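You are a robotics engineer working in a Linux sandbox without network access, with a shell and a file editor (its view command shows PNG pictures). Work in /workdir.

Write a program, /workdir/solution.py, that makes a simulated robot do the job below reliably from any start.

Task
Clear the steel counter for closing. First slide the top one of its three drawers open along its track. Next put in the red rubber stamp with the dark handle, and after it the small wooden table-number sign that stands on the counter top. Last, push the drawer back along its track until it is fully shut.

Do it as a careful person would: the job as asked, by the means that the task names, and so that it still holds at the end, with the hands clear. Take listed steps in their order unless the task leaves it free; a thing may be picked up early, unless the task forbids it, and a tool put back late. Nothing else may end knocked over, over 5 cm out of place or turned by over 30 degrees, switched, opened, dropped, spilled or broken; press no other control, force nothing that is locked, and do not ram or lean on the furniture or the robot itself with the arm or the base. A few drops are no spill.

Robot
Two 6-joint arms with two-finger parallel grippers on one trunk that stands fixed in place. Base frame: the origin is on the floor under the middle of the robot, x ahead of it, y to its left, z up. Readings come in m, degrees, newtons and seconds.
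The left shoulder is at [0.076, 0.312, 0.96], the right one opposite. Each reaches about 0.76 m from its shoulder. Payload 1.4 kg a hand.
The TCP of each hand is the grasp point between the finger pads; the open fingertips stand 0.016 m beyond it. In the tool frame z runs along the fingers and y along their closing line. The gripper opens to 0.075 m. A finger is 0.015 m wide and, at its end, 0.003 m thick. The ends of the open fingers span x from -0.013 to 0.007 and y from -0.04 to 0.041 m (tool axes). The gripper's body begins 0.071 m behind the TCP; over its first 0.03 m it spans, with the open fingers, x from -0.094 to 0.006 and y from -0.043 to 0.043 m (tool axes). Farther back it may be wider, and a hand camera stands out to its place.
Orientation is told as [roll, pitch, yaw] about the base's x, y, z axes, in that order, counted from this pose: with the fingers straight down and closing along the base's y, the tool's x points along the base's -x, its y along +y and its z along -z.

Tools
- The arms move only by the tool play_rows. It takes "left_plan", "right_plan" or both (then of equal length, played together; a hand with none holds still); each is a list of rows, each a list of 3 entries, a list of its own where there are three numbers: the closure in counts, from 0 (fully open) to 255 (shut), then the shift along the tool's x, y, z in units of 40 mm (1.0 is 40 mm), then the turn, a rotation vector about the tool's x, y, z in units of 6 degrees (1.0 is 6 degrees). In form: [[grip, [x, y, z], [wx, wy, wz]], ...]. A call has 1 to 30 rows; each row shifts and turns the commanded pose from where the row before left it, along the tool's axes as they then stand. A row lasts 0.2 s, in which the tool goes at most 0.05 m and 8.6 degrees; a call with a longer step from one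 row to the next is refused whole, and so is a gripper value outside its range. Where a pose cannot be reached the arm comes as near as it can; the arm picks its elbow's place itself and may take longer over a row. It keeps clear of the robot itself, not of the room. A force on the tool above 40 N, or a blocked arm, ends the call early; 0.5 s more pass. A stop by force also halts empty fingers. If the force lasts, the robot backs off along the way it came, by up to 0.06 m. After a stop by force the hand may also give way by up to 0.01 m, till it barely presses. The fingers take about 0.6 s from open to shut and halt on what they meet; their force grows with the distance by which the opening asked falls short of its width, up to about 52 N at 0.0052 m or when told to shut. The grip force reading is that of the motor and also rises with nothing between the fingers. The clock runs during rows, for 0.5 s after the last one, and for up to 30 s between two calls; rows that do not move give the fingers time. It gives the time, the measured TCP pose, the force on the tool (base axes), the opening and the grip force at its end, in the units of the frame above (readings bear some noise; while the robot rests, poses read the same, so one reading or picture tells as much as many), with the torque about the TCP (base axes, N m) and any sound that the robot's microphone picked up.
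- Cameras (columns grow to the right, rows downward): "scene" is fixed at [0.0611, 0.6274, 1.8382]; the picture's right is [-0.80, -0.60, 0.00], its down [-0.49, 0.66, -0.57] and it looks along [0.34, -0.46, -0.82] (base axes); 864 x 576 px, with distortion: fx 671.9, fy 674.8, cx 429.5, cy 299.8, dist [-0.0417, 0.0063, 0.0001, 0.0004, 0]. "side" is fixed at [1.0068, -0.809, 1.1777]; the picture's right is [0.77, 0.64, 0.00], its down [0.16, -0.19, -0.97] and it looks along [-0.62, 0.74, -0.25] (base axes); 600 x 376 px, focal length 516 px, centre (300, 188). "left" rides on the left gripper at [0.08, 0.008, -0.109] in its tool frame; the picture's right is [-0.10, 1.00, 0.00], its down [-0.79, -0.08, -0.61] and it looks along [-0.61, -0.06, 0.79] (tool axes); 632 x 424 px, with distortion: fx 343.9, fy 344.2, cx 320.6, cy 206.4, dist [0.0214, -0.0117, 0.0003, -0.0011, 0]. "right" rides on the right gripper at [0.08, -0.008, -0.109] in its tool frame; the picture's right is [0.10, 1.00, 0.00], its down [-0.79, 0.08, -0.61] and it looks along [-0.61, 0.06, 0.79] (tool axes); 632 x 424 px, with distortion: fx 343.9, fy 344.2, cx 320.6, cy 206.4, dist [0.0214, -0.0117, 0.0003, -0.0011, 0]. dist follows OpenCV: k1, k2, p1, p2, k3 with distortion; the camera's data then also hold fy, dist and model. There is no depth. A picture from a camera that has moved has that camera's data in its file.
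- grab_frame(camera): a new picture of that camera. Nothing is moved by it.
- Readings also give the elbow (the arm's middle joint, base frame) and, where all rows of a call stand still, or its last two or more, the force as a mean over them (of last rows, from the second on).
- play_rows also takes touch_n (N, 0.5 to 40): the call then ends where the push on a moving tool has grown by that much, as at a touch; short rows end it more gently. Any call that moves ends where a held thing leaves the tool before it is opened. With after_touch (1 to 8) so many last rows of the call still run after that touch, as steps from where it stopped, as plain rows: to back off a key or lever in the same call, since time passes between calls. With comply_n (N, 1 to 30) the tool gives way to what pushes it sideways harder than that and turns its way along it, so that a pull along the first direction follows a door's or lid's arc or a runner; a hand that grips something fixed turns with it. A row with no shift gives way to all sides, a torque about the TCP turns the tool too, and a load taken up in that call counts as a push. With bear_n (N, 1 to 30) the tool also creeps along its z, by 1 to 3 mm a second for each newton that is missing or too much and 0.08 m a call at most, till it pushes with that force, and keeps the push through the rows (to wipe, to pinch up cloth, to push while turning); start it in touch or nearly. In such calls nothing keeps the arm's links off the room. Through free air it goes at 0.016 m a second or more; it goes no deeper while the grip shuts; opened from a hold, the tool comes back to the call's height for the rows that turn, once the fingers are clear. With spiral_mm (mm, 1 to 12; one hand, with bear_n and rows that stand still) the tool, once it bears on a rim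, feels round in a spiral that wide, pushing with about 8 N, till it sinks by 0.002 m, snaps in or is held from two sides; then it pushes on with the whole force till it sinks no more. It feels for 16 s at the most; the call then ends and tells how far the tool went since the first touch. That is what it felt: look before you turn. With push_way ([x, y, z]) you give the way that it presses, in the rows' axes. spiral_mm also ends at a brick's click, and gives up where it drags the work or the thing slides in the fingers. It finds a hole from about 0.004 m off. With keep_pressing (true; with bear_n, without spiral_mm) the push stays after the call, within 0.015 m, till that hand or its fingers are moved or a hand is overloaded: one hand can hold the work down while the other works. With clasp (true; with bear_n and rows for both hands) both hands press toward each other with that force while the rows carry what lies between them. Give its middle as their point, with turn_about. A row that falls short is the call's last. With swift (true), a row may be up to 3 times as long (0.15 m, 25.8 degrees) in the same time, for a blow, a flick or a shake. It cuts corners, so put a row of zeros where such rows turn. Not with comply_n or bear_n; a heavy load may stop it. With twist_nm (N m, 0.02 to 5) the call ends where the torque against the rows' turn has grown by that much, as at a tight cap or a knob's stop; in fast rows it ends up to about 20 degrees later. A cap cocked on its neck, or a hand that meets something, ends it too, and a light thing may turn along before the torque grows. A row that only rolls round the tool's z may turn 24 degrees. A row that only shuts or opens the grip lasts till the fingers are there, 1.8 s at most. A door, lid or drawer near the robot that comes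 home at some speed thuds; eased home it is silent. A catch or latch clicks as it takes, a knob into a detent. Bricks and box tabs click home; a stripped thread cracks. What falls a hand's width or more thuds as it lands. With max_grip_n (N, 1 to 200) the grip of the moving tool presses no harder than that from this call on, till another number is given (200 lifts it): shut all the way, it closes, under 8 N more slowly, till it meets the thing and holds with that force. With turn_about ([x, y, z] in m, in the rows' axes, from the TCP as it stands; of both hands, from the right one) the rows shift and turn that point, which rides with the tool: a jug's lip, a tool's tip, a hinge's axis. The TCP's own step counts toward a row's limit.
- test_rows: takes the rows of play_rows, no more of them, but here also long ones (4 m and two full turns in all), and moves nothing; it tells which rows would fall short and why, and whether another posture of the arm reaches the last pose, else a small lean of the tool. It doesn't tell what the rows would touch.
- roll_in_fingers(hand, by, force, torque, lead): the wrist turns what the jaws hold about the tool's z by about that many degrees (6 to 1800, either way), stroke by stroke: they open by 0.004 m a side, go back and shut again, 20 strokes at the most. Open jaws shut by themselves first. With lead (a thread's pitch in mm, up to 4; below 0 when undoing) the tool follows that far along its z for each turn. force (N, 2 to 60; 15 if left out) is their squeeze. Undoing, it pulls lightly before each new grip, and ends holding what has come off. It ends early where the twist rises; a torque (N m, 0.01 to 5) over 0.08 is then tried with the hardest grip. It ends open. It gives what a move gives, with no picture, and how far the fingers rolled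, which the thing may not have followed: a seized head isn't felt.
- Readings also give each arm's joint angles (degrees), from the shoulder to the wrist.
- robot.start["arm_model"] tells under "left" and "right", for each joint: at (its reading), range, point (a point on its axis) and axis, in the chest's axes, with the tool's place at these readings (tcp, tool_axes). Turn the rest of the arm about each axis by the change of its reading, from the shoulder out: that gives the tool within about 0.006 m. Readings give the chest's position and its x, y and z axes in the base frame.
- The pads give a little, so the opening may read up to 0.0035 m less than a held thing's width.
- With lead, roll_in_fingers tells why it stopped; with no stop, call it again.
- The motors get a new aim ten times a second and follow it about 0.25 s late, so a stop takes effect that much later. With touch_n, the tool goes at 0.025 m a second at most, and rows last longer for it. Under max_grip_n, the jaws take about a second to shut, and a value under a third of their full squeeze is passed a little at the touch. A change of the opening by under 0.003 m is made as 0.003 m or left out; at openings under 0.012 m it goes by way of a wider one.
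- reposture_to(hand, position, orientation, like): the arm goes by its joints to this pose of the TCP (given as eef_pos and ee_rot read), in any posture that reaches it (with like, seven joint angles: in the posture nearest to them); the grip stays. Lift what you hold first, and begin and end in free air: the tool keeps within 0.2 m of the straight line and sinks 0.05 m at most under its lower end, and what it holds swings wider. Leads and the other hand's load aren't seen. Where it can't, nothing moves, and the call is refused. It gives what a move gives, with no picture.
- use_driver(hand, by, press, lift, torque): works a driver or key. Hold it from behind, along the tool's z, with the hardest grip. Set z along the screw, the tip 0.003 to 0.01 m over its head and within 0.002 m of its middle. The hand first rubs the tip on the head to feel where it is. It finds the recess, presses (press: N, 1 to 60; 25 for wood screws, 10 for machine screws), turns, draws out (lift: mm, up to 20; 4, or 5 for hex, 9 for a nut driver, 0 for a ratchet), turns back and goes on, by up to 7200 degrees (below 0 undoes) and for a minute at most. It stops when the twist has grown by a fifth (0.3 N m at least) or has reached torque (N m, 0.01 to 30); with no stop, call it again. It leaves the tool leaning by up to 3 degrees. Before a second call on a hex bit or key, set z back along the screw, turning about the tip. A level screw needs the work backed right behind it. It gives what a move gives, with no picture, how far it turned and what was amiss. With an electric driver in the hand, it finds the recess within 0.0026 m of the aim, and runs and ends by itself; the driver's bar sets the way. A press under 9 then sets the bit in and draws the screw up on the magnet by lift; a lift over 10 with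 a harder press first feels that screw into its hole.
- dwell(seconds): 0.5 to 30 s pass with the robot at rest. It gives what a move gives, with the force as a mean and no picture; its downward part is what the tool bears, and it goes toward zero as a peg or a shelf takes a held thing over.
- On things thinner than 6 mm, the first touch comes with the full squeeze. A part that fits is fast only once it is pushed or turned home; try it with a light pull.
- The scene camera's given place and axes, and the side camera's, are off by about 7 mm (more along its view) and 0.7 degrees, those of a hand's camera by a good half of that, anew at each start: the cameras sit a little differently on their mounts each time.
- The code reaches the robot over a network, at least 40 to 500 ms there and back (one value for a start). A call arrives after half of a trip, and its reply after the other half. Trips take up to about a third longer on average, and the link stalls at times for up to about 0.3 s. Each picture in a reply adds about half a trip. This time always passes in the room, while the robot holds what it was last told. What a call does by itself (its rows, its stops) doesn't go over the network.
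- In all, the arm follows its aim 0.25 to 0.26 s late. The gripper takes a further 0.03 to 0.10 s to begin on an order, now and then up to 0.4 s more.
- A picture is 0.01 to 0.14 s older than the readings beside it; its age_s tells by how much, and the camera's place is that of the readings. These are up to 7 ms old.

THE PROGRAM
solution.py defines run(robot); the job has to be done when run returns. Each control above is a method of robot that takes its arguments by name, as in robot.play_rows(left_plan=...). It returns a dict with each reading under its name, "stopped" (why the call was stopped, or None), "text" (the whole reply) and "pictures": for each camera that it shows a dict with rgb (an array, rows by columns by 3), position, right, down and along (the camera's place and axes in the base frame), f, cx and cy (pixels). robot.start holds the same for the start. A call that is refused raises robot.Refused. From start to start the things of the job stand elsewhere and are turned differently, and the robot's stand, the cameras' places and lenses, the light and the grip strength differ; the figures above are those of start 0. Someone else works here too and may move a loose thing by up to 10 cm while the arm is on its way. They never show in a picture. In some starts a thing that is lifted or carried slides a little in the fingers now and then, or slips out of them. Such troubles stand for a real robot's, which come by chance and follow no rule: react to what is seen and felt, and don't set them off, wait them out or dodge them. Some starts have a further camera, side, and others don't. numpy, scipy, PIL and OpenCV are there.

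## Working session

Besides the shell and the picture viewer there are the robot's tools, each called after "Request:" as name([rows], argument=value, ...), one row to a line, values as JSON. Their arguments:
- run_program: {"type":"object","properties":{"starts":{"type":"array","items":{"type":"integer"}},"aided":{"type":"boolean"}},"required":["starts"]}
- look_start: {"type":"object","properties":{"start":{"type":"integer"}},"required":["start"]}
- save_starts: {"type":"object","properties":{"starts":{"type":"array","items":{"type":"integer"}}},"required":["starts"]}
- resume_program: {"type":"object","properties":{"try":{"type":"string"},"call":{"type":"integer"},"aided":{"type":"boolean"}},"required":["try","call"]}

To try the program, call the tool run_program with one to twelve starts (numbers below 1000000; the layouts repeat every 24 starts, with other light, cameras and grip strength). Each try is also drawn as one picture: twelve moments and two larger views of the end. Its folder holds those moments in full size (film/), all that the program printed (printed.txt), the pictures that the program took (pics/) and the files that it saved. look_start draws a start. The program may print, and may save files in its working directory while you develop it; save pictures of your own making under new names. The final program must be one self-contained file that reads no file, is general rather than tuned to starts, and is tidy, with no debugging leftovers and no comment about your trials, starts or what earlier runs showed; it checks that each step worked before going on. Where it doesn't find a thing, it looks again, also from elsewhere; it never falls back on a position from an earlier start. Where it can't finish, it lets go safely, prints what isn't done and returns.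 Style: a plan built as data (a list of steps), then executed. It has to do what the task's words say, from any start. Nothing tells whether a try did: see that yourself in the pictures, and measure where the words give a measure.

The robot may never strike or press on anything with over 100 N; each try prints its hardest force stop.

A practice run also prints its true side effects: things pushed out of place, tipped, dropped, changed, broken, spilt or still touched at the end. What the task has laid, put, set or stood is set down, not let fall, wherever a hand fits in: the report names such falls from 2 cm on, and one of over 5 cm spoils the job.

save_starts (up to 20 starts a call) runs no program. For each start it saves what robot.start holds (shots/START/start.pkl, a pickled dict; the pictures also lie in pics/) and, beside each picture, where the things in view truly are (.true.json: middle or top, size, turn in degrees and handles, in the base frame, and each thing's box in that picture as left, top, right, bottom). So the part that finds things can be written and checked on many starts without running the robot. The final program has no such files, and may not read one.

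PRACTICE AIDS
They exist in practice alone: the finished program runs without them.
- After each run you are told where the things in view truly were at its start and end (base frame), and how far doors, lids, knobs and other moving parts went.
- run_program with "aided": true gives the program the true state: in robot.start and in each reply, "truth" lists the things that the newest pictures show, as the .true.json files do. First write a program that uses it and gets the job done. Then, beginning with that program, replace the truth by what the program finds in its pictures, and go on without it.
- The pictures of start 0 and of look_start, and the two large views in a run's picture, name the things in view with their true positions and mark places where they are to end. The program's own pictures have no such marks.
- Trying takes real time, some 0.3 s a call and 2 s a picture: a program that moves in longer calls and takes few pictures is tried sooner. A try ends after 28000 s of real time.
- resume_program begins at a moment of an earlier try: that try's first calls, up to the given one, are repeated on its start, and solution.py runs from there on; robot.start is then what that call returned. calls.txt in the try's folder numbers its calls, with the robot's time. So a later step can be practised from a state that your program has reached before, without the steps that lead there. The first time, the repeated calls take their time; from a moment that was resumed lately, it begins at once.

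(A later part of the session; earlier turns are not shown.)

```bash
cd /workdir && cat src/i_plan.py
```

```text
# ---------------------------------------------------------------- choosing poses
# A grade is 1 where there is ample room, 0 where a pose is just possible and below 0 where it isn't.

BAR_OPENING = 0.042  # the jaws' opening on the way onto the handle and off it
BAR_DEPTH = 0.003  # how far the grasp point goes past the middle of the bar
BAR_STANDOFF, FAR_STANDOFF, NEAR_STANDOFF = 0.055, 0.11, 0.05
SPARE_TO_TAKE, SPARE_TO_LEAVE = 0.036, 0.02  # how much wider than a thing the jaws open
CARRY_LEVEL, HOVER = TOP + 0.04, 0.022
DOWNWARD = np.array([[0.0, 1, 0], [1, 0, 0], [0, 0, -1]])  # fingers down, closing along x


def weakest(*grades):
    """Joins grades so that the worst one counts most."""
    grades = np.minimum(np.array(np.broadcast_arrays(*grades)), 1.0)
    return grades.min(0) - 0.15 * (1 - grades.mean(0))


def grade_stop(hand, T, opening, solids, touched=lambda solid: False):
    """Grades of tool poses; the fingertips may come near the solids that are to be touched."""
    spheres, q = hand_spheres(opening), hand.arm.solve(T)
    tips, rest = spheres[spheres[:, 2] > -0.02], spheres[spheres[:, 2] <= -0.02]
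    return [(hand.arm.room(q) - MARGIN / 2) / 0.25, (hand.arm.clearance(q, rest, solids) - 0.004) / 0.025,
            (gap_to([s for s in solids if not touched(s)] + [PLATE], apply(T, tips[:, :3]), tips[:, 3]) - 0.003) / 0.015]


def bar_grips(x):
    """Tool poses in the drawer's frame from rows of [dip, slant, place on the bar, side]."""
    dip, slant, place, side = x.T
    along = np.stack([np.sin(slant) * np.cos(dip), np.cos(slant) * np.cos(dip), -np.sin(dip)], -1)
    closing = unit(np.cross(along, [1, 0, 0])) * np.where(side < 0, -1, 1)[:, None]
    at = np.stack([place, 0 * place, 0 * place + BAR_Z], -1)
    return pose(tool_axes(along, closing), at + BAR_DEPTH * along)


def plan_bar_grip(hand, counter, start, end):
    """The grade and the tool pose (drawer's frame) for sliding the drawer from start to end."""
    stops = [(start, BAR_STANDOFF), (start, 0), ((start + end) / 2, 0), (end, 0), (end, BAR_STANDOFF)]

    def grade(x):
        grades = [(0.062 - np.abs(x[:, 2])) / 0.035, (1.0 - np.abs(x[:, 1])) / 0.55, (1.25 - np.abs(x[:, 0])) / 0.6]
        for slid, back in stops:
            drawer = drawer_frame(counter, slid)
            solids = counter_boxes(counter) + other_handles(counter) + drawer_boxes(drawer)[:1]
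            grades += grade_stop(hand, drawer @ backed(bar_grips(x), back), BAR_OPENING, solids, lambda solid: True)
        return weakest(*grades)

    seeds = RNG.uniform([-0.2, -0.9, -0.055, -1], [1.2, 0.9, 0.055, 1], (600, 4))
    best, grades = climb(grade, seeds, [0.15, 0.15, 0.01, 0], rounds=6, keep=12)
    return grades[0], bar_grips(best)[0]


def plan_look(hand, target, side, distance, solids, leeway=0.5):
    """The grade and the tool pose for seeing a target from about one side and distance."""
    base = tool_axes(-np.asarray(side), np.cross(side, [0.3, 0.5, 0.1]))

    def poses(x):
        sight = base @ rotm(x[:, :3] * [1, 1, 0]) @ rot(2, x[:, 2])
        R = sight @ tool_axes(GAZE, [0, 1, 0]).T
        return pose(R, target - sight[:, :, 2] * (distance * (1 + x[:, 3:])) - R @ EYE)

    def grade(x):
        T = poses(x)
        q, eye = hand.arm.solve(T), place_of(T, EYE)
        ray = eye[:, None] + (target - eye)[:, None] * np.linspace(0, 1 - 0.06 / distance, 12)[:, None]
        off = norm(x[:, :2]) / leeway + np.abs(x[:, 3]) / 0.5
        return weakest((hand.arm.room(q) - MARGIN) / 0.15, gap_to(solids, ray) / 0.02 + 0.3, 1 - 0.4 * off,
                       (hand.arm.clearance(q, hand.shape(), solids) - 0.02) / 0.03) - 0.03 * norm(q - hand.posture)

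    seeds = RNG.uniform([-leeway, -leeway, -np.pi, -0.3], [leeway, leeway, np.pi, 0.4], (800, 4))
    best, grades = climb(grade, seeds, [0.15, 0.15, 0.3, 0.08], rounds=5, keep=10)
    return grades[0], poses(best)[0]


class Transfer:
    """A way for one hand to take a thing by one hold and to set it down on a level in the drawer.

    It is chosen as [bearing of the jaws, tilt] at the thing and [u, v, bearing, tuck] in the drawer,
    where tuck is how far the thing goes in along the floor.
    """

    STEPS = np.array([0.15, 0.1, 0.015, 0.015, 0.2, 0.01])

    def __init__(self, room, hand, thing, hold, level, spared):
        self.room, self.hand, self.thing, self.hold, self.level = room, hand, thing, hold, level
        self.spared = spared  # points [u, v] in the drawer that it had better keep away from
        self.choice, self.grade = np.zeros(6), -np.inf
        self.rest = self.in_hand = None  # once it is held: how it rested, and its pose in the tool's frame
        self.taken_from = self.taken_at = None  # the level that it stood on, and the tool's pose there

    def grasps(self, x):
        """Tool poses on the thing, its poses once the jaws have squared it, and how far askew the jaws come."""
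        thing, R = self.thing, rot(2, x[:, 0]) @ DOWNWARD @ rot(1, x[:, 1])
        point = place_of(thing.pose, self.hold.point)
        normal = unit((R[..., 1] @ thing.pose[:3, :3] * self.hold.axes) @ thing.pose[:3, :3].T + 1e-9)
        squared = nudge(np.outer(x[:, 0] - bearing_of(normal), [0, 0, 0, 0, 0, 1]), point) @ thing.pose
        at = point + max(0, thing.level + 0.022 - point[2]) * UP + 0.003 * R[..., 0]
        return pose(R, at), squared, np.arccos(np.clip(dot(normal, R[..., 1]), -1, 1)) + np.abs(normal[:, 2])

    def carried(self, x):
        if self.in_hand is not None:
            return self.rest[None], self.in_hand[None]
        grasp, squared, _ = self.grasps(x)
        return shifted(squared, -self.thing.level * UP), inverse(grasp) @ squared

    def ways_in(self, x):
        """Tool poses above the drawer, low in it, over the spot and on the spot."""
        drawer, (rest, in_hand) = self.room.belief.drawer, self.carried(x)
        grip = rest @ inverse(in_hand)
        grip = pose(rot(2, -bearing_of(grip[:, :, 1])) @ grip[:, :3, :3], grip[:, :3, 3] * UP)
        spot, out = drawer @ level_pose(x[:, 2:5], self.level) @ grip, np.maximum(x[:, 5:], 0) * turned(drawer, OUTWARD)
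        return [shifted(spot, s) for s in (out + (CARRY_LEVEL - self.level) * UP, out + HOVER * UP, HOVER * UP, 0)]

    def grade_grasp(self, x, solids):
        grasp, _, askew = self.grasps(x)
        opening, level = self.hold.opening(SPARE_TO_TAKE), self.thing.level
        spheres = hand_spheres(opening)
        own_gap = gap_to(self.thing.solids(), apply(grasp, spheres[:, :3]), spheres[:, 3])
        grades = [self.hold.merit, (own_gap + 0.003) / 0.008, 1.2 * (1 - askew / self.hold.leeway),
                  (1.35 - np.abs(x[:, 1])) / 0.9]
        marks = apply(self.thing.pose, self.thing.shape.skin[::6])
        for standoff in (FAR_STANDOFF, NEAR_STANDOFF):
            eyes = apply(backed(grasp, standoff), [EYE])
            grades.append(0.35 + 0.8 * unscreened(eyes, marks, self.room.standing(but=self.thing)).mean(-1))
        for T in (backed(grasp, FAR_STANDOFF), grasp, shifted(grasp, (CARRY_LEVEL - level) * UP)):
            grades += grade_stop(self.hand, T, opening, solids, lambda solid: solid.top < level + 0.002)
        return grades

    def grade_way_in(self, x, solids):
        def bears(solid):
            return solid.top < self.level + 0.002

        above, low, _, spot = self.ways_in(x)
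        in_hand, drawer = self.carried(x)[1], self.room.belief.drawer
        grades = [1 - np.abs(x[:, 5]) / 0.15, (HALF_INSIDE - np.abs(x[:, 2])) / 0.03, (x[:, 3] - INSIDE_V[0]) / 0.03]
        for T in (shifted(low, 0.06 * UP), shifted(low, 0.12 * UP), low, spot):
            skin = apply(T @ in_hand, self.thing.shape.skin)
            grades.append((gap_to([s for s in solids if not bears(s)], skin) - 0.002) / 0.02)
        for T in (above, shifted(low, 0.09 * UP), low, spot, backed(spot, NEAR_STANDOFF)):
            grades += grade_stop(self.hand, T, self.hold.opening(SPARE_TO_LEAVE), solids, bears)
        if self.level > FLOOR:
            overhang = self.room.contents.pens(drawer).distance(skin * [1, 1, 0]).max(1)
            grades.append((0.012 - overhang) / 0.015)
        return grades

    def grades(self, x, solids):
        value = weakest(*self.grade_way_in(x, solids), *(self.grade_grasp(x, solids) if self.in_hand is None else []))
        apart = norm(x[:, None, 2:4] - self.spared).min(1, initial=0.08) / 0.08
        return np.minimum(value, value * (0.3 + 0.7 * apart) * (1.0 if self.level == FLOOR else 0.3))

    def choose(self, to_beat=-0.3):
        """Searches the whole range, unless no grasp has a grade above to_beat."""
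        solids = self.room.solids(self.hand, but=self.thing)
        grasps = grid(np.radians(np.arange(0, 360, 10)), np.radians(np.arange(-70, 71, 10)))
        if self.in_hand is None:
            grades = weakest(*self.grade_grasp(grasps, solids))
            if grades.max() < to_beat:
                return
            grasps = grasps[grades > min(grades.max() - 0.2, 0.1)]
        spots = RNG.uniform([-HALF_INSIDE, INSIDE_V[0], 0, -0.03],
                            [HALF_INSIDE, self.room.belief.slid + 0.04, 2 * np.pi, 0.05], (20000, 4))
        seeds = np.c_[grasps[RNG.integers(len(grasps), size=len(spots))], spots]
        above, _, _, spot = self.ways_in(seeds)
        reach = np.minimum(*(self.hand.arm.room(self.hand.arm.solve(T)) for T in (above, spot)))
        bare = gap_to([s for s in solids if s.top > self.level + 0.002], spot[:, None, :3, 3] * [1, 1, 0] + self.level * UP)
        promise = np.minimum(np.minimum(reach / 0.12, bare / 0.025), 1) + 0.1 * RNG.random(len(seeds))
        seeds = np.vstack([self.choice, seeds[np.argsort(-promise)[:900]]])
        pool, values = climb(lambda x: self.grades(x, solids), seeds, self.STEPS, 14, 10)
        self.choice, self.grade = pool[0], values[0]

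    def adjust(self):
        """Fits the choice to what has been seen since, changing it as little as will do."""
        solids, old = self.room.solids(self.hand, but=self.thing), self.choice
        seeds = old + RNG.normal(size=(80, 6)) * self.STEPS * np.linspace(0, 1, 80)[:, None]
        pool, _ = climb(lambda x: self.grades(x, solids) - 0.04 * norm((x - old) / self.STEPS), seeds, self.STEPS / 3, 3, 8)
        self.choice, self.grade = pool[0], self.grades(pool[:1], solids)[0]

    def take(self):
        """Notes that the jaws have closed on the thing."""
        squared, tool = self.grasps(self.choice[None])[1][0], self.hand.now
        aside = (place_of(squared, self.hold.point) - tool[:3, 3]) @ tool[:3, 1]
        self.rest, self.taken_from, self.taken_at = shifted(squared, -self.thing.level * UP), self.thing.level, tool
        self.hold_at(inverse(tool) @ shifted(squared, -aside * tool[:3, 1]))
        self.thing.level = self.hand.way_out = None

    def hold_at(self, in_hand):
        skin = apply(in_hand, self.thing.shape.skin)
        self.in_hand, self.hand.load = in_hand, np.c_[skin, np.full(len(skin), 0.002)]

    @property
    def grasp(self):
        return self.grasps(self.choice[None])[0][0]

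    @property
    def way_in(self):
        return [T[0] for T in self.ways_in(self.choice[None])]

    def needed_room(self):
        """Points of the thing and of the low parts of the hand at the spot, in the drawer's frame."""
        skin = apply(self.carried(self.choice[None])[1][0], self.thing.shape.skin)
        points = np.vstack([skin, hand_spheres(self.hold.opening(SPARE_TO_LEAVE))[:, :3]])
        points = apply(inverse(self.room.belief.drawer) @ self.way_in[-1], points)
        return points[points[:, 2] < FLOOR + 0.11, :2]


def plan_transfer(room, thing, spared=np.zeros((0, 2))):
    """The best transfer of a thing: onto bare floor, or onto the pens where no hand gets at the floor."""
    best = None
    for level in (FLOOR, PEN_TOP):
        for hold in thing.holds:
            for hand in room.hands.values():
                to_beat = max(best.grade, -0.3) if best else -0.3
                transfer = Transfer(room, hand, thing, hold, level, spared)
                transfer.choose(to_beat if level == FLOOR else to_beat / 0.3)
                if best is None or transfer.grade > best.grade:
                    best = transfer
    return best
```

```bash
cd /workdir && cat src/k_job.py dbg.py
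```

```text
# ---------------------------------------------------------------- the steps

WIDE_OPEN = 0.40
THING_GRIP, BAR_GRIP = 30, 200  # newtons
HARDEST_PUSH = 0.045  # how far the soft arm's aim may run ahead of a drawer that has stopped


def nearest_hand(room, point):
    return min(room.hands.values(), key=lambda hand: norm(point - hand.arm.base))


def find_counter(room):
    """Finds the counter in the fixed pictures and confirms it from near by."""
    if room.belief:
        for hand in room.hands.values():
            room.park(hand)
    for place in counter_candidates([room.take_picture(name)[0] for name in room.fixed])[:3]:
        room.belief = Belief(place)
        for name in room.fixed + list(room.hands):
            room.look(name)
        counter = room.belief.counter
        hand = nearest_hand(room, place_of(counter, [0, -0.4, BAR_Z]))
        views = [room.look_at(hand, place_of(counter, [0, FRONT, BAR_Z - 0.02]), turned(counter, side), distance)
                 for side, distance in (([0, -1, 0.35], 0.36), ([-0.4, -1, 0.6], 0.3))]
        if np.mean([view.quality for view in views if view] or [0]) > 0.23:
            return
    raise Setback("the counter isn't found")


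def take_handle(room, goal):
    """Grips the top drawer's handle in a way that lets it slide to the goal; gives the hand and its grip."""
    belief = room.belief
    plans = [(*plan_bar_grip(hand, belief.counter, belief.slid, goal), hand) for hand in room.hands.values()]
    grade, grip, hand = max(plans, key=lambda plan: plan[0])
    if grade < -0.1:
        raise Setback("no hand reaches the handle all the way")
    room.park(room.other(hand))
    hand.travel(belief.drawer @ backed(grip, BAR_STANDOFF), room.solids(hand), BAR_OPENING)
    room.look(hand.name)
    hand.settle(belief.drawer @ backed(grip, BAR_STANDOFF))
    hand.reach(belief.drawer @ grip)
    hand.set_grip(0, max_grip_n=BAR_GRIP)
    check_handle(hand)
    return hand


def check_handle(hand):
    if abs(hand.opening - BAR_WIDTH) > 0.004:
        raise Setback("the handle isn't between the fingers")


def slide(room, hand, goal, step):
    """Moves the held drawer toward a goal; tells why the move ended early, or None."""
    belief, before = room.belief, hand.now[:3, 3]
    outward = turned(belief.counter, OUTWARD)
    sideways = hand.lag - (hand.lag @ outward) * outward
    why = hand.line(shifted(hand.now, (goal - belief.slid) * outward - sideways), step)
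    held = abs(hand.opening - BAR_WIDTH) < 0.004
    belief.set_slid(np.clip(belief.slid + (hand.now[:3, 3] - before) @ outward, 0, TRAVEL), 0.005 if held else 0.08)
    check_handle(hand)
    return why


def leave_handle(room, hand):
    hand.ease()
    hand.withdraw()
    room.look(hand.name)


def open_drawer(room):
    belief = room.belief
    goal = min(WIDE_OPEN, free_travel(belief.counter, 0.007))
    hand = take_handle(room, goal)
    for short, step in ((0.01, 0.015), (0.0, 0.005), (0.0, 0.005)):
        if goal - belief.slid > 0.003:
            slide(room, hand, goal - short, step)
    leave_handle(room, hand)
    outward = turned(belief.counter, OUTWARD)
    for v, slant in ((-0.1, 0.3), (0.02, 1.0)):
        room.look_at(hand, place_of(belief.drawer, [-0.03, belief.slid + v, ROLL_TOP]), UP + slant * outward, 0.32)
    if belief.slid < goal - 0.03:
        raise Setback("the drawer hasn't come out far enough")


def viewpoints(room, places, distance):
    """Surveys one picture after another: the fixed ones, then places (counter's frame) by hand from several sides."""
    for hand in room.hands.values():
        room.park(hand)
    for name in room.fixed:
        yield room.survey(name)
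    for swing in (0, 0.9, -0.9):
        for place in places:
            target = place_of(room.belief.counter, place)
            for hand in sorted(room.hands.values(), key=lambda hand: norm(target - hand.arm.base)):
                room.park(room.other(hand))
                view = room.look_at(hand, target, UP + 0.6 * rot(2, swing) @ unit((hand.arm.base - target) * [1, 1, 0]), distance)
                if view:
                    yield view
                    break


def find_thing(room, thing):
    places = [[-0.1, 0.15, TOP + 0.04], [0.05, 0.2, TOP + 0.04], [-0.1, 0.32, TOP + 0.04]]
    places += [[-0.05, -0.08, ROLL_TOP]] * thing.may_lie
    if thing.pose is not None:
        places.insert(0, place_of(inverse(room.belief.counter), thing.centre))
    if not any(thing in view.things for view in viewpoints(room, places, 0.32)):
        thing.may_lie, thing.level = True, None
        raise Setback(f"the {thing.name} isn't in sight")


def choose_transfer(room, thing, later):
    """Plans a transfer that spares the room which a later thing needs; looks further into the drawer if it is tight."""
    views = viewpoints(room, [[u, -0.05, ROLL_TOP] for u in (-0.1, 0.09)], 0.28)
    for good_enough in (0.2, 0.05, -0.05):
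        if later and later.level == TOP:
            level, thing.level = thing.level, None
            following = plan_transfer(room, later)
            thing.level = level
            transfer = plan_transfer(room, thing, following.needed_room())
        else:
            following = transfer = plan_transfer(room, thing)
        if transfer.grade > good_enough and (following.grade > good_enough or good_enough < 0):
            return transfer
        list(islice(views, 4))
    raise Setback(f"no hand can take the {thing.name} to a free place in the drawer")


def pick_up(room, transfer):
    """Closes in on the thing in stages, with a look at each, then grips and lifts it."""
    hand, thing, hold = transfer.hand, transfer.thing, transfer.hold
    room.park(room.other(hand))
    before = thing.centre
    room.look_at(hand, before, UP + 0.5 * unit((hand.arm.base - before) * [1, 1, 0]), 0.28)
    if norm(thing.centre - before) > 0.03:
        raise Setback(f"the {thing.name} has moved")
    transfer.adjust()
    hand.travel(backed(transfer.grasp, FAR_STANDOFF), room.solids(hand), hold.opening(SPARE_TO_TAKE))
    for standoff, allowed in ((NEAR_STANDOFF, 0.03), (0.0, 0.012)):
        before = thing.centre
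        if thing not in room.survey(hand.name).things and norm(before - thing.lost_at) > 0.015:
            thing.lost_at = before
            raise Setback(f"the {thing.name} doesn't show where it was")
        if norm(thing.centre - before) > allowed:
            raise Setback(f"the {thing.name} has moved")
        transfer.adjust()
        if transfer.grade < -0.1:
            raise Setback(f"there is no room round the {thing.name}")
        hand.reach(backed(transfer.grasp, standoff))
    hand.set_grip(0, max_grip_n=THING_GRIP)
    if not hold.width - 0.008 < hand.opening < hold.width + 0.004:
        raise Setback(f"the fingers have missed the {thing.name}")
    transfer.take()
    room.transfer = transfer
    hand.line(shifted(hand.now, (CARRY_LEVEL - transfer.taken_from) * UP), 0.01)
    check_load(room)


def check_load(room):
    """Makes sure that the thing is still held, and sees how it sits in the fingers."""
    transfer = room.transfer
    hand, thing = transfer.hand, transfer.thing
    if hand.opening < 0.005:
        room.transfer, thing.may_lie = None, True
        hand.load = hand.load[:0]
        raise Setback(f"the {thing.name} has slipped out of the fingers")
    view = room.look(hand.name)
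    spreads = np.array([0.005, 0.001, 0.005, 0.03, 0.12, 0.05])
    seeds, screens = RNG.normal(size=(500, 6)) * spreads * 1.5 * RNG.random((500, 1)), room.screens(thing, FLOOR)
    T, match = thing.shape.fit(view, lambda x: hand.now @ nudge(x) @ transfer.in_hand, seeds, spreads * 300, spreads,
                               screens)
    unmoved = thing.shape.match(view, (hand.now @ transfer.in_hand)[None], 0.0008, screens)[0]
    if match > max(0.3, unmoved + 0.03) and unscreened(view.eye, apply(T, thing.shape.skin), screens).mean() > 0.7:
        transfer.hold_at(inverse(hand.now) @ T)


def check_way(room, why):
    """Makes sure after a move that the held thing can still go to its spot."""
    transfer = room.transfer
    check_load(room)
    transfer.adjust()
    if why or transfer.grade < -0.12:
        raise Setback(f"the {transfer.thing.name} can't go on: {why or 'there is no room for it'}")


def set_down(room):
    """Carries the held thing over the drawer, lowers it onto its spot and lets go."""
    transfer = room.transfer
    hand, thing = transfer.hand, transfer.thing
    transfer.adjust()
    if transfer.grade < 0.05:
        transfer.choose()
    check_way(room, hand.travel(transfer.way_in[0], room.solids(hand), may_stop=True))
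    above, low, _, _ = transfer.way_in
    trail = [above]
    try:
        check_way(room, hand.settle(above, 0.004) or hand.line(low, 0.015))
        _, low, hover, spot = transfer.way_in
        trail.append(low)
        why = hand.settle(low, 0.003) or hand.line(hover, 0.006) or hand.settle(hover) or hand.touch_down(spot[2, 3])
        if hand.now[2, 3] > spot[2, 3] + 0.009 or hand.opening < 0.005:
            transfer.spared = np.vstack([transfer.spared, transfer.choice[2:4]])
            hand.line(hover, 0.006)
            check_way(room, why or "it doesn't get down")
    except Setback:
        for T in reversed(trail):
            hand.line(T, 0.01)
        raise
    let_go(room, transfer.level)
    if thing not in room.survey(hand.name).things:
        thing.may_lie = True
        find_thing(room, thing)


def let_go(room, level):
    transfer, room.transfer = room.transfer, None
    hand, thing = transfer.hand, transfer.thing
    thing.pose, thing.level, thing.last_level = hand.now @ transfer.in_hand, level, level
    hand.load, hand.way_out = hand.load[:0], transfer.hold.opening(SPARE_TO_LEAVE)
    hand.withdraw()


def put_in(room, name, later=None):
    thing = room.things[name]
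    if not room.transfer:
        find_thing(room, thing)
        if thing.level == TOP:
            pick_up(room, choose_transfer(room, thing, room.things.get(later)))
    if room.transfer:
        set_down(room)
    if thing.level == TOP or apply(thing.pose, thing.shape.vertices)[:, 2].max() > UNDERSIDE:
        raise Setback(f"the {name} isn't inside the drawer")


def shut_drawer(room):
    """Eases the drawer home and presses on till its catch takes."""
    belief = room.belief
    hand = take_handle(room, 0.0)
    if belief.slid > 0.04:
        slide(room, hand, 0.03, 0.012)
    why, inward = slide(room, hand, 0.0, 0.004), -turned(belief.counter, OUTWARD)
    for _ in range(15):
        is_home = "click" in hand.heard or hand.lag @ inward > HARDEST_PUSH
        why = why or slide(room, hand, belief.slid - 0.005, 0.004)
        if why or is_home:
            break
    leave_handle(room, hand)
    counter = belief.counter
    room.look_at(hand, place_of(counter, [-0.1, FRONT, BAR_Z]), turned(counter, [-0.6, -1, 0.6]), 0.25)
    if belief.slid > 0.004:
        raise Setback("the drawer still stands open")


def put_back(room):
    """Sets a thing that is still held down where it was taken."""
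    transfer = room.transfer
    if transfer:
        hand, spot = transfer.hand, transfer.taken_at
        above = shifted(spot, (CARRY_LEVEL - transfer.taken_from) * UP)
        if hand.travel(above, room.solids(hand), may_stop=True) or hand.settle(above):
            check_load(room)
            raise Setback("the way back is blocked")
        hand.touch_down(spot[2, 3])
        let_go(room, transfer.taken_from)


def put_down_here(room):
    """Sets a thing that is still held down on what is under it."""
    if room.transfer:
        hand = room.transfer.hand
        for _ in range(20):
            before = hand.now[2, 3]
            if hand.line(shifted(hand.now, -0.02 * UP), 0.005) or before - hand.now[2, 3] < 0.005:
                break
        hand.ease()
        let_go(room, None)


def clear_hands(room):
    for hand in room.hands.values():
        room.park(hand)


# ---------------------------------------------------------------- the plan

@dataclass
class Step:
    title: str
    action: callable
    arguments: tuple = ()
    attempts: int = 3


PLAN = [
    Step("find the counter", find_counter, attempts=2),
    Step("slide the top drawer open", open_drawer),
    Step("put the stamp into the drawer", put_in, ("stamp", "sign"), attempts=7),
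    Step("put the sign into the drawer", put_in, ("sign",), attempts=7),
    Step("push the drawer shut", shut_drawer),
    Step("draw the hands clear", clear_hands),
]
RETREAT = [
    Step("put back what is held", put_back),
    Step("put down what is held", put_down_here),
    Step("draw the hands clear", clear_hands),
]


def carry_out(room, step):
    """Tries a step till it has worked or its attempts are used up; tells whether it has worked."""
    for _ in range(step.attempts):
        try:
            for hand in room.hands.values():
                hand.withdraw()
            step.action(room, *step.arguments)
            return True
        except (Setback, room.robot.Refused) as setback:
            print(f"{step.title}: {setback}")
    return False


def run(robot):
    room = Room(robot)
    for done, step in enumerate(PLAN):
        if not carry_out(room, step):
            for way_out in RETREAT:
                carry_out(room, way_out)
            print("Not done: " + "; ".join(left.title for left in PLAN[done:]) + ".")
            return
    print("The stamp and the sign are in the top drawer, and it is shut.")


# ---- development instrumentation (not part of the final program)
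import pickle, time, traceback
np.set_printoptions(precision=4,suppress=True,linewidth=200)
_LOG=[]; _S={'truth':{},'n':0,'t':0}
class Rec:
    def __init__(s,robot):
        s.r=robot; s.start=robot.start; s.Refused=robot.Refused; _LOG.append(('start',{},robot.start)); s.note(robot.start)
    def note(s,o):
        for t in o.get('truth',[]) or []: _S['truth'][t['name']]=t
        if 'time' in o: _S['t']=o['time']; _S['last']=o
    def __getattr__(s,n):
        f=getattr(s.r,n)
        def g(**k):
            o=f(**k); _S['n']+=1; _LOG.append((n,k,o)); s.note(o)
            if o.get('stopped') or 'out of reach' in o.get('text','') or 'sound' in o.get('text','').lower() or 'heard' in o.get('text','').lower(): _p('  !!',o.get('stopped'),'|',o.get('heard'),'|',[l for l in o['text'].split('\n') if 'reach' in l][:1])
            return o
        return g
_F=[]; _print=print
def _p(*a): _F.append(' '.join(map(str,['[%d %.0fs]'%(_S['n'],_S['t']),*a])))
def print(*a,**k): _print(*a,**k); _F.append(' '.join(map(str,a)))
def _wrap(owner,name,after):
    f=owner[name] if isinstance(owner,dict) else getattr(owner,name)
    def g(*a,**k):
        r=f(*a,**k); after(r,*a,**k); return r
    if isinstance(owner,dict): owner[name]=g
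    else: setattr(owner,name,g)
_VIEWS=[]
def _look(view,room,name):
    B=room.belief; t=_S['truth'].get('top counter drawer'); e=''
    if t: e='bar err %s slid err %.1f'%(((place_of(B.drawer,[0,0,BAR_Z])-t['handles'][0])*1e3).round(1),(B.slid-t['now'])*1e3)
    _p('look',name,'q %.2f slid %.4f'%(view.quality,B.slid),e)
    _VIEWS.append(dict(k=len(_LOG)-1,c=name,pose=view.pose,hidden=np.packbits(view.hidden),q=view.quality,counter=B.counter,slid=B.slid,things={},tool=room.hands[name].now if name in room.hands else None))
_wrap(Room,'look',_look)
_TN={'stamp':'paid stamp','sign':'table number'}
def _terr(name,T,sh):
    t=_S['truth'].get(_TN[name])
    return 'err %s yaw %.0f tilt %s'%(((place_of(T,sh.middle)-t['centre'])*1e3).round(0),(np.degrees(bearing_of(T[:3,0]))-t['yaw']+90)%180-90,t.get('tilt')) if t else ''
def _spot(r,room,view,thing):
    if r:
        _p('   sees',thing.name,'m %.2f'%thing.shape.match(view,thing.pose[None],.0008)[0],thing.centre,'upright' if thing.pose[2,2]>.9 else 'LYING',_terr(thing.name,thing.pose,thing.shape)); _VIEWS[-1]['things'][thing.name]=thing.pose
_wrap(Room,'spot',_spot)
def _desc(T):
    c=T.choice; return '%s %s level %.3f h%d g %.2f tilt %3.0f spot (%4.0f,%3.0f) tuck %2.0f'%(T.thing.name,T.hand.name,T.level,T.thing.holds.index(T.hold),T.grade,np.degrees(c[1]),c[2]*1e3,c[3]*1e3,max(0,c[5])*1e3)
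_wrap(globals(),'plan_transfer',lambda r,*a:_p('plan',_desc(r)))
_wrap(Transfer,'adjust',lambda r,T:_p('adjust',_desc(T)))
_wrap(globals(),'plan_bar_grip',lambda r,h,*a:_p('bar grip',h.name,'%.2f'%r[0]))
def _held(r,T,ih):
    P=T.hand.now@ih; _p('   held',T.thing.name,'open %.4f'%T.hand.opening,'point',(place_of(ih,T.hold.point)*1e3).round(1),'lean %.1f'%np.degrees(np.arccos(min(1,P[2,2]))),_terr(T.thing.name,P,T.thing.shape))
    if _VIEWS[-1]['k']==len(_LOG)-1: _VIEWS[-1]['things'][T.thing.name]=P
_wrap(Transfer,'hold_at',_held)
def _slide(r,room,hand,goal,step):
    t=_S['truth'].get('top counter drawer'); o=turned(room.belief.counter,OUTWARD)
    _p('slide to %.4f: slid %.4f lag %s force %s'%(goal,room.belief.slid,(hand.lag@room.belief.counter[:3,:3]*1e3).round(1),(np.array(_S['last'][hand.name+'_ft_force'])@room.belief.counter[:3,:3]).round(1)),t and t['now'])
_wrap(globals(),'slide',_slide)
_wrap(Hand,'reach',lambda r,h,g:_p('reach miss',((g[:3,3]-h.now[:3,3])*1e3).round(1)))
_wrap(Hand,'set_grip',lambda r,h,o,**k:_p('grip',h.name,o,'->',h.opening))
def _letgo(room,level,f=let_go):
    T=room.transfer; P=T.hand.now@T.in_hand; _p('let go: lowest %.4f lag %s force %s'%(apply(P,T.thing.shape.vertices)[:,2].min(),(T.hand.lag*1e3).round(1),_S['last'][T.hand.name+'_ft_force']),_terr(T.thing.name,P,T.thing.shape)); f(room,level)
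let_go=_letgo
_run=run
def run(robot):
    t=time.process_time()
    try: _run(Rec(robot))
    except Exception: traceback.print_exc(file=__import__('sys').stdout)
    finally:
        _p('cpu %.0f'%(time.process_time()-t)); open('dbg.txt','w').write('\n'.join(_F)+'\n'); pickle.dump(_LOG,open('log.pkl','wb')); pickle.dump(_VIEWS,open('views.pkl','wb'))
```

```bash
cd /workdir && cat lib.py rv.py mv.py t18.py t22.py t23.py tr.py t14.py; ls runs
```

```text
import glob as _g
for _f in ['/workdir/src/head.py']+sorted(_g.glob('/workdir/src/?_*.py')): exec(compile(open(_f).read(),_f,'exec'))
from dev import load,pickle,cframe
from mont import mont
import time,sys
np.set_printoptions(precision=4,suppress=True,linewidth=200)
class FakeRobot:
    def __init__(s,st): s.start=st
def true_counter(th):
    o,R=cframe(th); return pose(R,o)
def shots(run,cams=('left','right')):
    L=pickle.load(open(f'/workdir/runs/{run}/log.pkl','rb')); out=[]; last=None
    for k,(n,a,o) in enumerate(L):
        if 'time' in o: last=o
        for c,p in o.get('pictures',{}).items():
            if c in cams: out.append(dict(k=k,cam=c,p=p,reply=last,truth={t['name']:t for t in o.get('truth',[])},start=L[0][2],run=run))
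    return out
def bright(rgb,g=.6): return (255*(rgb/255.)**g).astype('u1')[:,:,::-1].copy()
def draw_pts(im,v,pts,col=(0,255,0)):
    for p,d in zip(*v.project(pts)):
        if d>0.01 and abs(p).max()<3000: cv2.circle(im,tuple(np.rint(p).astype(int).tolist()),1,col,-1)
    return im
def run_truth(run):
    i=int(run.split('start')[1]); return load(i%24)[1]
def slid_of(s,S):
    c=[x for x in S if x['k']<=s['k'] and 'top counter drawer' in x['truth']]
    t=s['truth'] if 'top counter drawer' in s['truth'] else {t['name']:t for t in s['reply'].get('truth',[])}
    return t['top counter drawer']['now'] if 'top counter drawer' in t else c[-1]['truth']['top counter drawer']['now']
def tool_pose(reply,name): return pose(Rotation.from_euler("xyz", reply[name + "_ee_rot"], degrees=True).as_matrix() @ np.diag([-1,1,-1]), reply[name + "_eef_pos"])
def xyyaw(C): return np.r_[C[:2,3],np.arctan2(C[1,0],C[0,0])]
def fixed_view(s,c,hands):
    v=View(s['pictures'][c])
    for h in hands: v.hide_spheres(*h.arm.spheres(h.posture,h.shape()))
    return v
from lib import *
TN={'stamp':'paid stamp','sign':'table number'}
def replay(run):
    """yield dicts with view (posed, masked), truth so far"""
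    L=pickle.load(open(f'/workdir/runs/{run}/log.pkl','rb')); V=pickle.load(open(f'/workdir/runs/{run}/views.pkl','rb'))
    out={}
    for d in V:
        tr={}
        for n,a,o in L[:d['k']+1]:
            for t in o.get('truth',[]) or []: tr[t['name']]=t
        d['truth']=tr; d['p']=L[d['k']][2]['pictures'][d['c']]; out[d['k']]=d
    return out
def view_of(d):
    v=View(d['p']); v.pose=d['pose']; v.hidden=np.unpackbits(d['hidden'])[:v.height*v.width].reshape(v.height,v.width)>0
    return v
def draw_shape(im,v,sh,T,col=(0,255,0)):
    w,i,s=sh.outline(place_of(inverse(T[None]),v.eye)); return draw_pts(im,v,apply(T,sh.points[i]),col)
def true_pose(d,name,sh):
    t=d['truth'][TN[name]]; return pose(rot(2,np.radians(t['yaw'])),np.array(t['centre'])-sh.middle*UP)
from rv import *
run=sys.argv[1]; D=replay(run); ims=[]; sh={'stamp':make_stamp().shape,'sign':make_sign().shape}
for k in eval(sys.argv[2]):
    d=D[k]; v=view_of(d); im=bright(d['p']['rgb'],.7)
    for n,T in d['things'].items(): draw_shape(im,v,sh[n],T)
    im=cv2.resize(im,(632,424)); cv2.putText(im,f'{k} {d["c"]} q{d["q"]:.2f}',(5,20),0,.7,(0,255,255),2); ims.append(im)
cv2.imwrite('view/a.png',mont(ims,2 if len(ims)<=4 else 3,632 if len(ims)<=4 else 520))
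from rv import *
from t14 import desc
def room_at(run,kmax):
    D=replay(run); L=pickle.load(open(f'/workdir/runs/{run}/log.pkl','rb')); R=Room(FakeRobot(L[0][2]))
    for k,d in D.items():
        if k>kmax: break
        R.belief=Belief(xyyaw(d['counter'])); R.belief.set_slid(d['slid'],.001)
        for n,T in d['things'].items():
            t=R.things[n]; t.pose=T; t.level=t.last_level=min((TOP,FLOOR,PEN_TOP),key=lambda z:abs(z-apply(T,t.shape.vertices)[:,2].min()))
        if d['q']>Belief.GOOD and d['slid']>.05 and (d['c']=='scene' or k>25): R.contents.learn(view_of(d),R.belief.drawer,R.furniture()+R.standing())
    last=[o for n,a,o in L[:kmax+1] if 'time' in o][-1]
    for h in R.hands.values(): h.read(last); h.told=h.reading
    return R
def plan_image(R):
    c=R.contents; im=np.full(c.cores.shape+(3,),255,'u1'); H=c.heaps(R.belief.drawer)
    im[~c.floor_seen]=(200,200,200); im[~c.top_seen]=(120,120,120); im[H[2].aside<=0]=(255,200,150); im[c.blue]=(255,0,0); im[(H[0].aside<=0)&c.top_seen]=(0,200,200); im[c.cores]=0
    im[:,int((R.belief.slid+EDGE-PLAN_V[0])/CELL)]=(0,0,255)
    return cv2.resize(im.transpose(1,0,2)[::-1],None,fx=2,fy=2,interpolation=0)
if __name__=='__main__':
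    ims=[plan_image(room_at(r,k)) for r,k in eval(sys.argv[1])]
    cv2.imwrite('view/a.png',np.hstack([np.pad(i,((0,0),(3,3),(0,0))) for i in ims]))
from rv import *
for run in sys.argv[1:]:
    D=replay(run); L=pickle.load(open(f'/workdir/runs/{run}/log.pkl','rb')); print(run)
    for c in('left','right'):
        o=''
        for k,d in D.items():
            if d['c']==c:
                last=[x for n,a,x in L[:k] if 'time' in x][-1]; T=tool_pose(last,c); o+=' %d:%.2f/%.0f'%(k,d['q'],np.degrees(norm(rotv(d['tool'][:3,:3]@T[:3,:3].T))))
        print(' ',c,o[:230])
from rv import *
class Rep:
    def __init__(s,L): s.start=L[0][2]; s.L=L
    def grab_frame(s,camera): return s.L[s.k][2]
def rerun(run,kmax=999,each=None):
    D=replay(run); L=pickle.load(open(f'/workdir/runs/{run}/log.pkl','rb')); r=Rep(L); R=Room(r); prev=0
    for k,d in D.items():
        if k>kmax: break
        if R.belief is None: R.belief=Belief(xyyaw(d['counter']))
        last=[x for n,a,x in L[:k] if 'time' in x][-1]
        for h in R.hands.values(): h.read(last)
        if abs(d['slid']-prev)>.03: R.belief.set_slid(d['slid']+.003,.005)
        prev=d['slid']; r.k=k; v=R.look(d['c'])
        if each: each(R,k,d,v)
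    return R
if __name__=='__main__':
  for run in sys.argv[1:]:
    o={'left':'','right':''}
    def each(R,k,d,v):
        c=d['c']
        if c in o: h=R.hands[c]; o[c]+=' %d:%.2f/%.1f/%.0f/%.1f'%(k,v.quality,v.count,np.degrees(norm(rotv(h.now[:3,:3]@h.reading[:3,:3].T))),np.degrees(R.belief.doubt(c)))
    rerun(run,100,each); print(run); print(' L',o['left'][:250]); print(' R',o['right'][:170],flush=True)
from lib import *
L=pickle.load(open(f'/workdir/runs/{sys.argv[1]}/log.pkl','rb')); h=sys.argv[2]
for k in range(int(sys.argv[3]),int(sys.argv[4])):
    n,a,o=L[k]
    if 'time' in o:
        rows=a.get(h+'_plan',[]); mv=np.sum([r[1] for r in rows],0)*40@tool_pose(o,h)[:3,:3].T if rows else 0
        t={x['name']:x for x in o.get('truth',[])}
        print(k,n[:4],len(rows),np.round(mv,1),o[h+'_eef_pos'],o[h+'_ee_rot'],o[h+'_ft_force'],o[h+'_opening'],o.get('stopped') or '',[(t[m]['centre'],t[m].get('tilt')) for m in sys.argv[5:] if m in t])
from lib import *
def fake_room(i,shift=0,seed=0,gap=.007):
    s,th=load(i); R=Room(FakeRobot(s)); C=true_counter(th); R.belief=Belief(xyyaw(C)); R.belief.set_slid(min(.40,free_travel(C,gap)),.001)
    c=R.contents; U,W=np.meshgrid(PLAN_U,PLAN_V,indexing='ij')
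    c.top_seen[:]=W<R.belief.slid+.0165+.09; c.floor_seen[:]=W<R.belief.slid+.0165+.12
    for u in(.031,.113):
        for v in(.105,.182,.26): c.cores|=np.hypot(U-u,W-v)<.005
    c.blue|=(U>-.165)&(U<-.035)&(W>.078)&(W<.184)
    rng=np.random.default_rng(seed*100+i)
    for k,n in(('stamp','paid stamp'),('sign','table number')):
        t=R.things[k]; t.pose=level_pose(np.r_[th[n]['centre'][:2],np.radians(th[n]['yaw'])],TOP); t.level=t.last_level=TOP
    if shift:
        for t in R.things.values():
            while True:
                a=rng.uniform(0,6.28); P=shifted(t.pose,shift*np.array([np.cos(a),np.sin(a),0])); l=place_of(inverse(C),P[:3,3])
                if l[0]>END+.03 and l[1]>EDGE+.03 and all(norm(P[:3,3]-o.pose[:3,3])>.075 for o in R.things.values() if o is not t): break
            t.pose=P@pose(rot(2,rng.uniform(-.5,.5)))
    for n,h in R.hands.items(): h.posture=np.radians([70 if n=='left' else -70,0,0,88,0,0])
    return R
def desc(T):
    c=T.choice; return ('PEN ' if T.level>FLOOR else '')+'%s h%d g %.2f tilt %3.0f spot (%4.0f,%3.0f) tuck %2.0f'%(T.hand.name[0],T.thing.holds.index(T.hold),T.grade,np.degrees(c[1]),c[2]*1e3,c[3]*1e3,max(0,c[5])*1e3)
if __name__=='__main__':
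    shift=float(sys.argv[1])
    for i in eval(sys.argv[2]):
        R=fake_room(i,shift); st,sg=R.things['stamp'],R.things['sign']; t=time.time()
        st.level=None; A=plan_transfer(R,sg); st.level=TOP
        B=plan_transfer(R,st,A.needed_room())
        st.pose=B.way_in[-1]@B.carried(B.choice[None])[1][0]; st.level=st.last_level=FLOOR
        D=plan_transfer(R,sg)
        print('%2d slid %.3f %4.1fs'%(i,R.belief.slid,time.time()-t),desc(A),'| stamp',desc(B),'| sign',desc(D),flush=True)
003_start1
004_start11
004_start14
004_start16
004_start3
005_start1
005_start11
005_start12
005_start5
006_start0
007_start1
007_start10
007_start11
007_start12
007_start14
007_start16
007_start2
008_start13
008_start3
008_start4
008_start40
008_start5
008_start6
008_start7
008_start8
008_start9
```

```bash
cd /workdir && grep -n "no free way" -B6 runs/008_start3/printed.txt runs/008_start3/dbg.txt 2>/dev/null | head -40; ls runs/008_start3; for r in 3 4 5 9 6 8 13 40; do echo $r; cat runs/008_start$r/dbg.txt runs/008_start$r/printed.txt 2>/dev/null | grep -m1 -B2 "no free way"; done
```

```text
runs/008_start3/printed.txt:1:put the sign into the drawer: the left arm finds no free way
runs/008_start3/printed.txt:2:put the sign into the drawer: the left arm finds no free way
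runs/008_start3/printed.txt:3:put the sign into the drawer: the left arm finds no free way
runs/008_start3/printed.txt:4:put the sign into the drawer: the left arm finds no free way
runs/008_start3/printed.txt:5:put the sign into the drawer: the left arm finds no free way
runs/008_start3/printed.txt:6:put the sign into the drawer: the left arm finds no free way
runs/008_start3/printed.txt:7:put the sign into the drawer: the left arm finds no free way
runs/008_start3/printed.txt:8:draw the hands clear: the left arm finds no free way
runs/008_start3/printed.txt:9:draw the hands clear: the left arm finds no free way
runs/008_start3/printed.txt:10:draw the hands clear: the left arm finds no free way
--
runs/008_start3/dbg.txt-79-[79 185s] adjust sign left level 0.713 h0 g 1.00 tilt -24 spot (-120,327) tuck  0
runs/008_start3/dbg.txt-80-[81 189s] look left q 0.26 slid 0.3942 bar err [-0.3  0.3  0. ] slid err 2.3
runs/008_start3/dbg.txt-81-[81 189s] adjust sign left level 0.713 h0 g 1.00 tilt -24 spot (-120,328) tuck  0
runs/008_start3/dbg.txt-82-[88 198s] let go: lowest 0.7136 lag [ -2.3  -0.1 -10.9] force [-0.8, 0.8, 4.0] err [ 7. -2.  1.] yaw 0 tilt 0
runs/008_start3/dbg.txt-83-[89 200s] grip left 0.0325 -> 0.0323
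runs/008_start3/dbg.txt-84-[91 202s] look left q 0.25 slid 0.3942 bar err [-0.4  0.3  0. ] slid err 2.3
runs/008_start3/dbg.txt:85:put the sign into the drawer: the left arm finds no free way
runs/008_start3/dbg.txt:86:put the sign into the drawer: the left arm finds no free way
runs/008_start3/dbg.txt:87:put the sign into the drawer: the left arm finds no free way
runs/008_start3/dbg.txt:88:put the sign into the drawer: the left arm finds no free way
runs/008_start3/dbg.txt:89:put the sign into the drawer: the left arm finds no free way
runs/008_start3/dbg.txt:90:put the sign into the drawer: the left arm finds no free way
runs/008_start3/dbg.txt:91:put the sign into the drawer: the left arm finds no free way
runs/008_start3/dbg.txt:92:draw the hands clear: the left arm finds no free way
runs/008_start3/dbg.txt:93:draw the hands clear: the left arm finds no free way
runs/008_start3/dbg.txt:94:draw the hands clear: the left arm finds no free way
calls.txt
dbg.txt
film
film.png
log.pkl
pics
printed.txt
solution.py
views.pkl
3
[89 200s] grip left 0.0325 -> 0.0323
[91 202s] look left q 0.25 slid 0.3942 bar err [-0.4  0.3  0. ] slid err 2.3
put the sign into the drawer: the left arm finds no free way
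4
[81 172s] look left q 0.00 slid 0.3932 bar err [5.3 1.  0. ] slid err 1.1
[81 172s]    sees stamp m 0.52 [0.6151 0.0151 0.7355] upright err [-11.   1. -14.] yaw -9 tilt 0
put the sign into the drawer: the left arm finds no free way
5
[70 183s] look left q 0.00 slid 0.3951 bar err [-4.1  2.7  0. ] slid err -0.4
[70 183s]    sees stamp m 0.57 [0.6321 0.0725 0.7512] upright err [-1. -3.  2.] yaw 0 tilt 0
put the sign into the drawer: the left arm finds no free way
9
[97 220s] grip left 0.0325 -> 0.0324
[99 222s] look left q 0.14 slid 0.3925 bar err [0.7 2.  0. ] slid err 0.8
put the sign into the drawer: the left arm finds no free way
6
[59 148s] grip left 0.05 -> 0.0502
[61 151s] look left q 0.05 slid 0.3949 bar err [ 1.  -0.9  0. ] slid err 3.8
put the stamp into the drawer: the left arm finds no free way
8
[66 165s] look left q 0.45 slid 0.3920 bar err [-0.4  2.7  0. ] slid err 1.5
[66 165s]    sees stamp m 0.55 [ 0.5113 -0.0856  0.7506] upright err [6. 0. 2.] yaw 1 tilt 0
put the sign into the drawer: the left arm finds no free way
13
[74 186s] look left q 0.41 slid 0.3927 bar err [ 4.4 -2.8  0. ] slid err 0.8
[74 186s]    sees stamp m 0.55 [ 0.5207 -0.0839  0.7479] upright err [-6. -5. -1.] yaw 3 tilt 0
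put the sign into the drawer: the left arm finds no free way
40
[52 150s] look right q 0.31 slid 0.2074 bar err [ 4.1 -3.1  0. ] slid err -0.8
[52 150s] adjust stamp right level 0.713 h0 g 0.09 tilt -34 spot ( 156,142) tuck  0
put the stamp into the drawer: the right arm finds no free way
```

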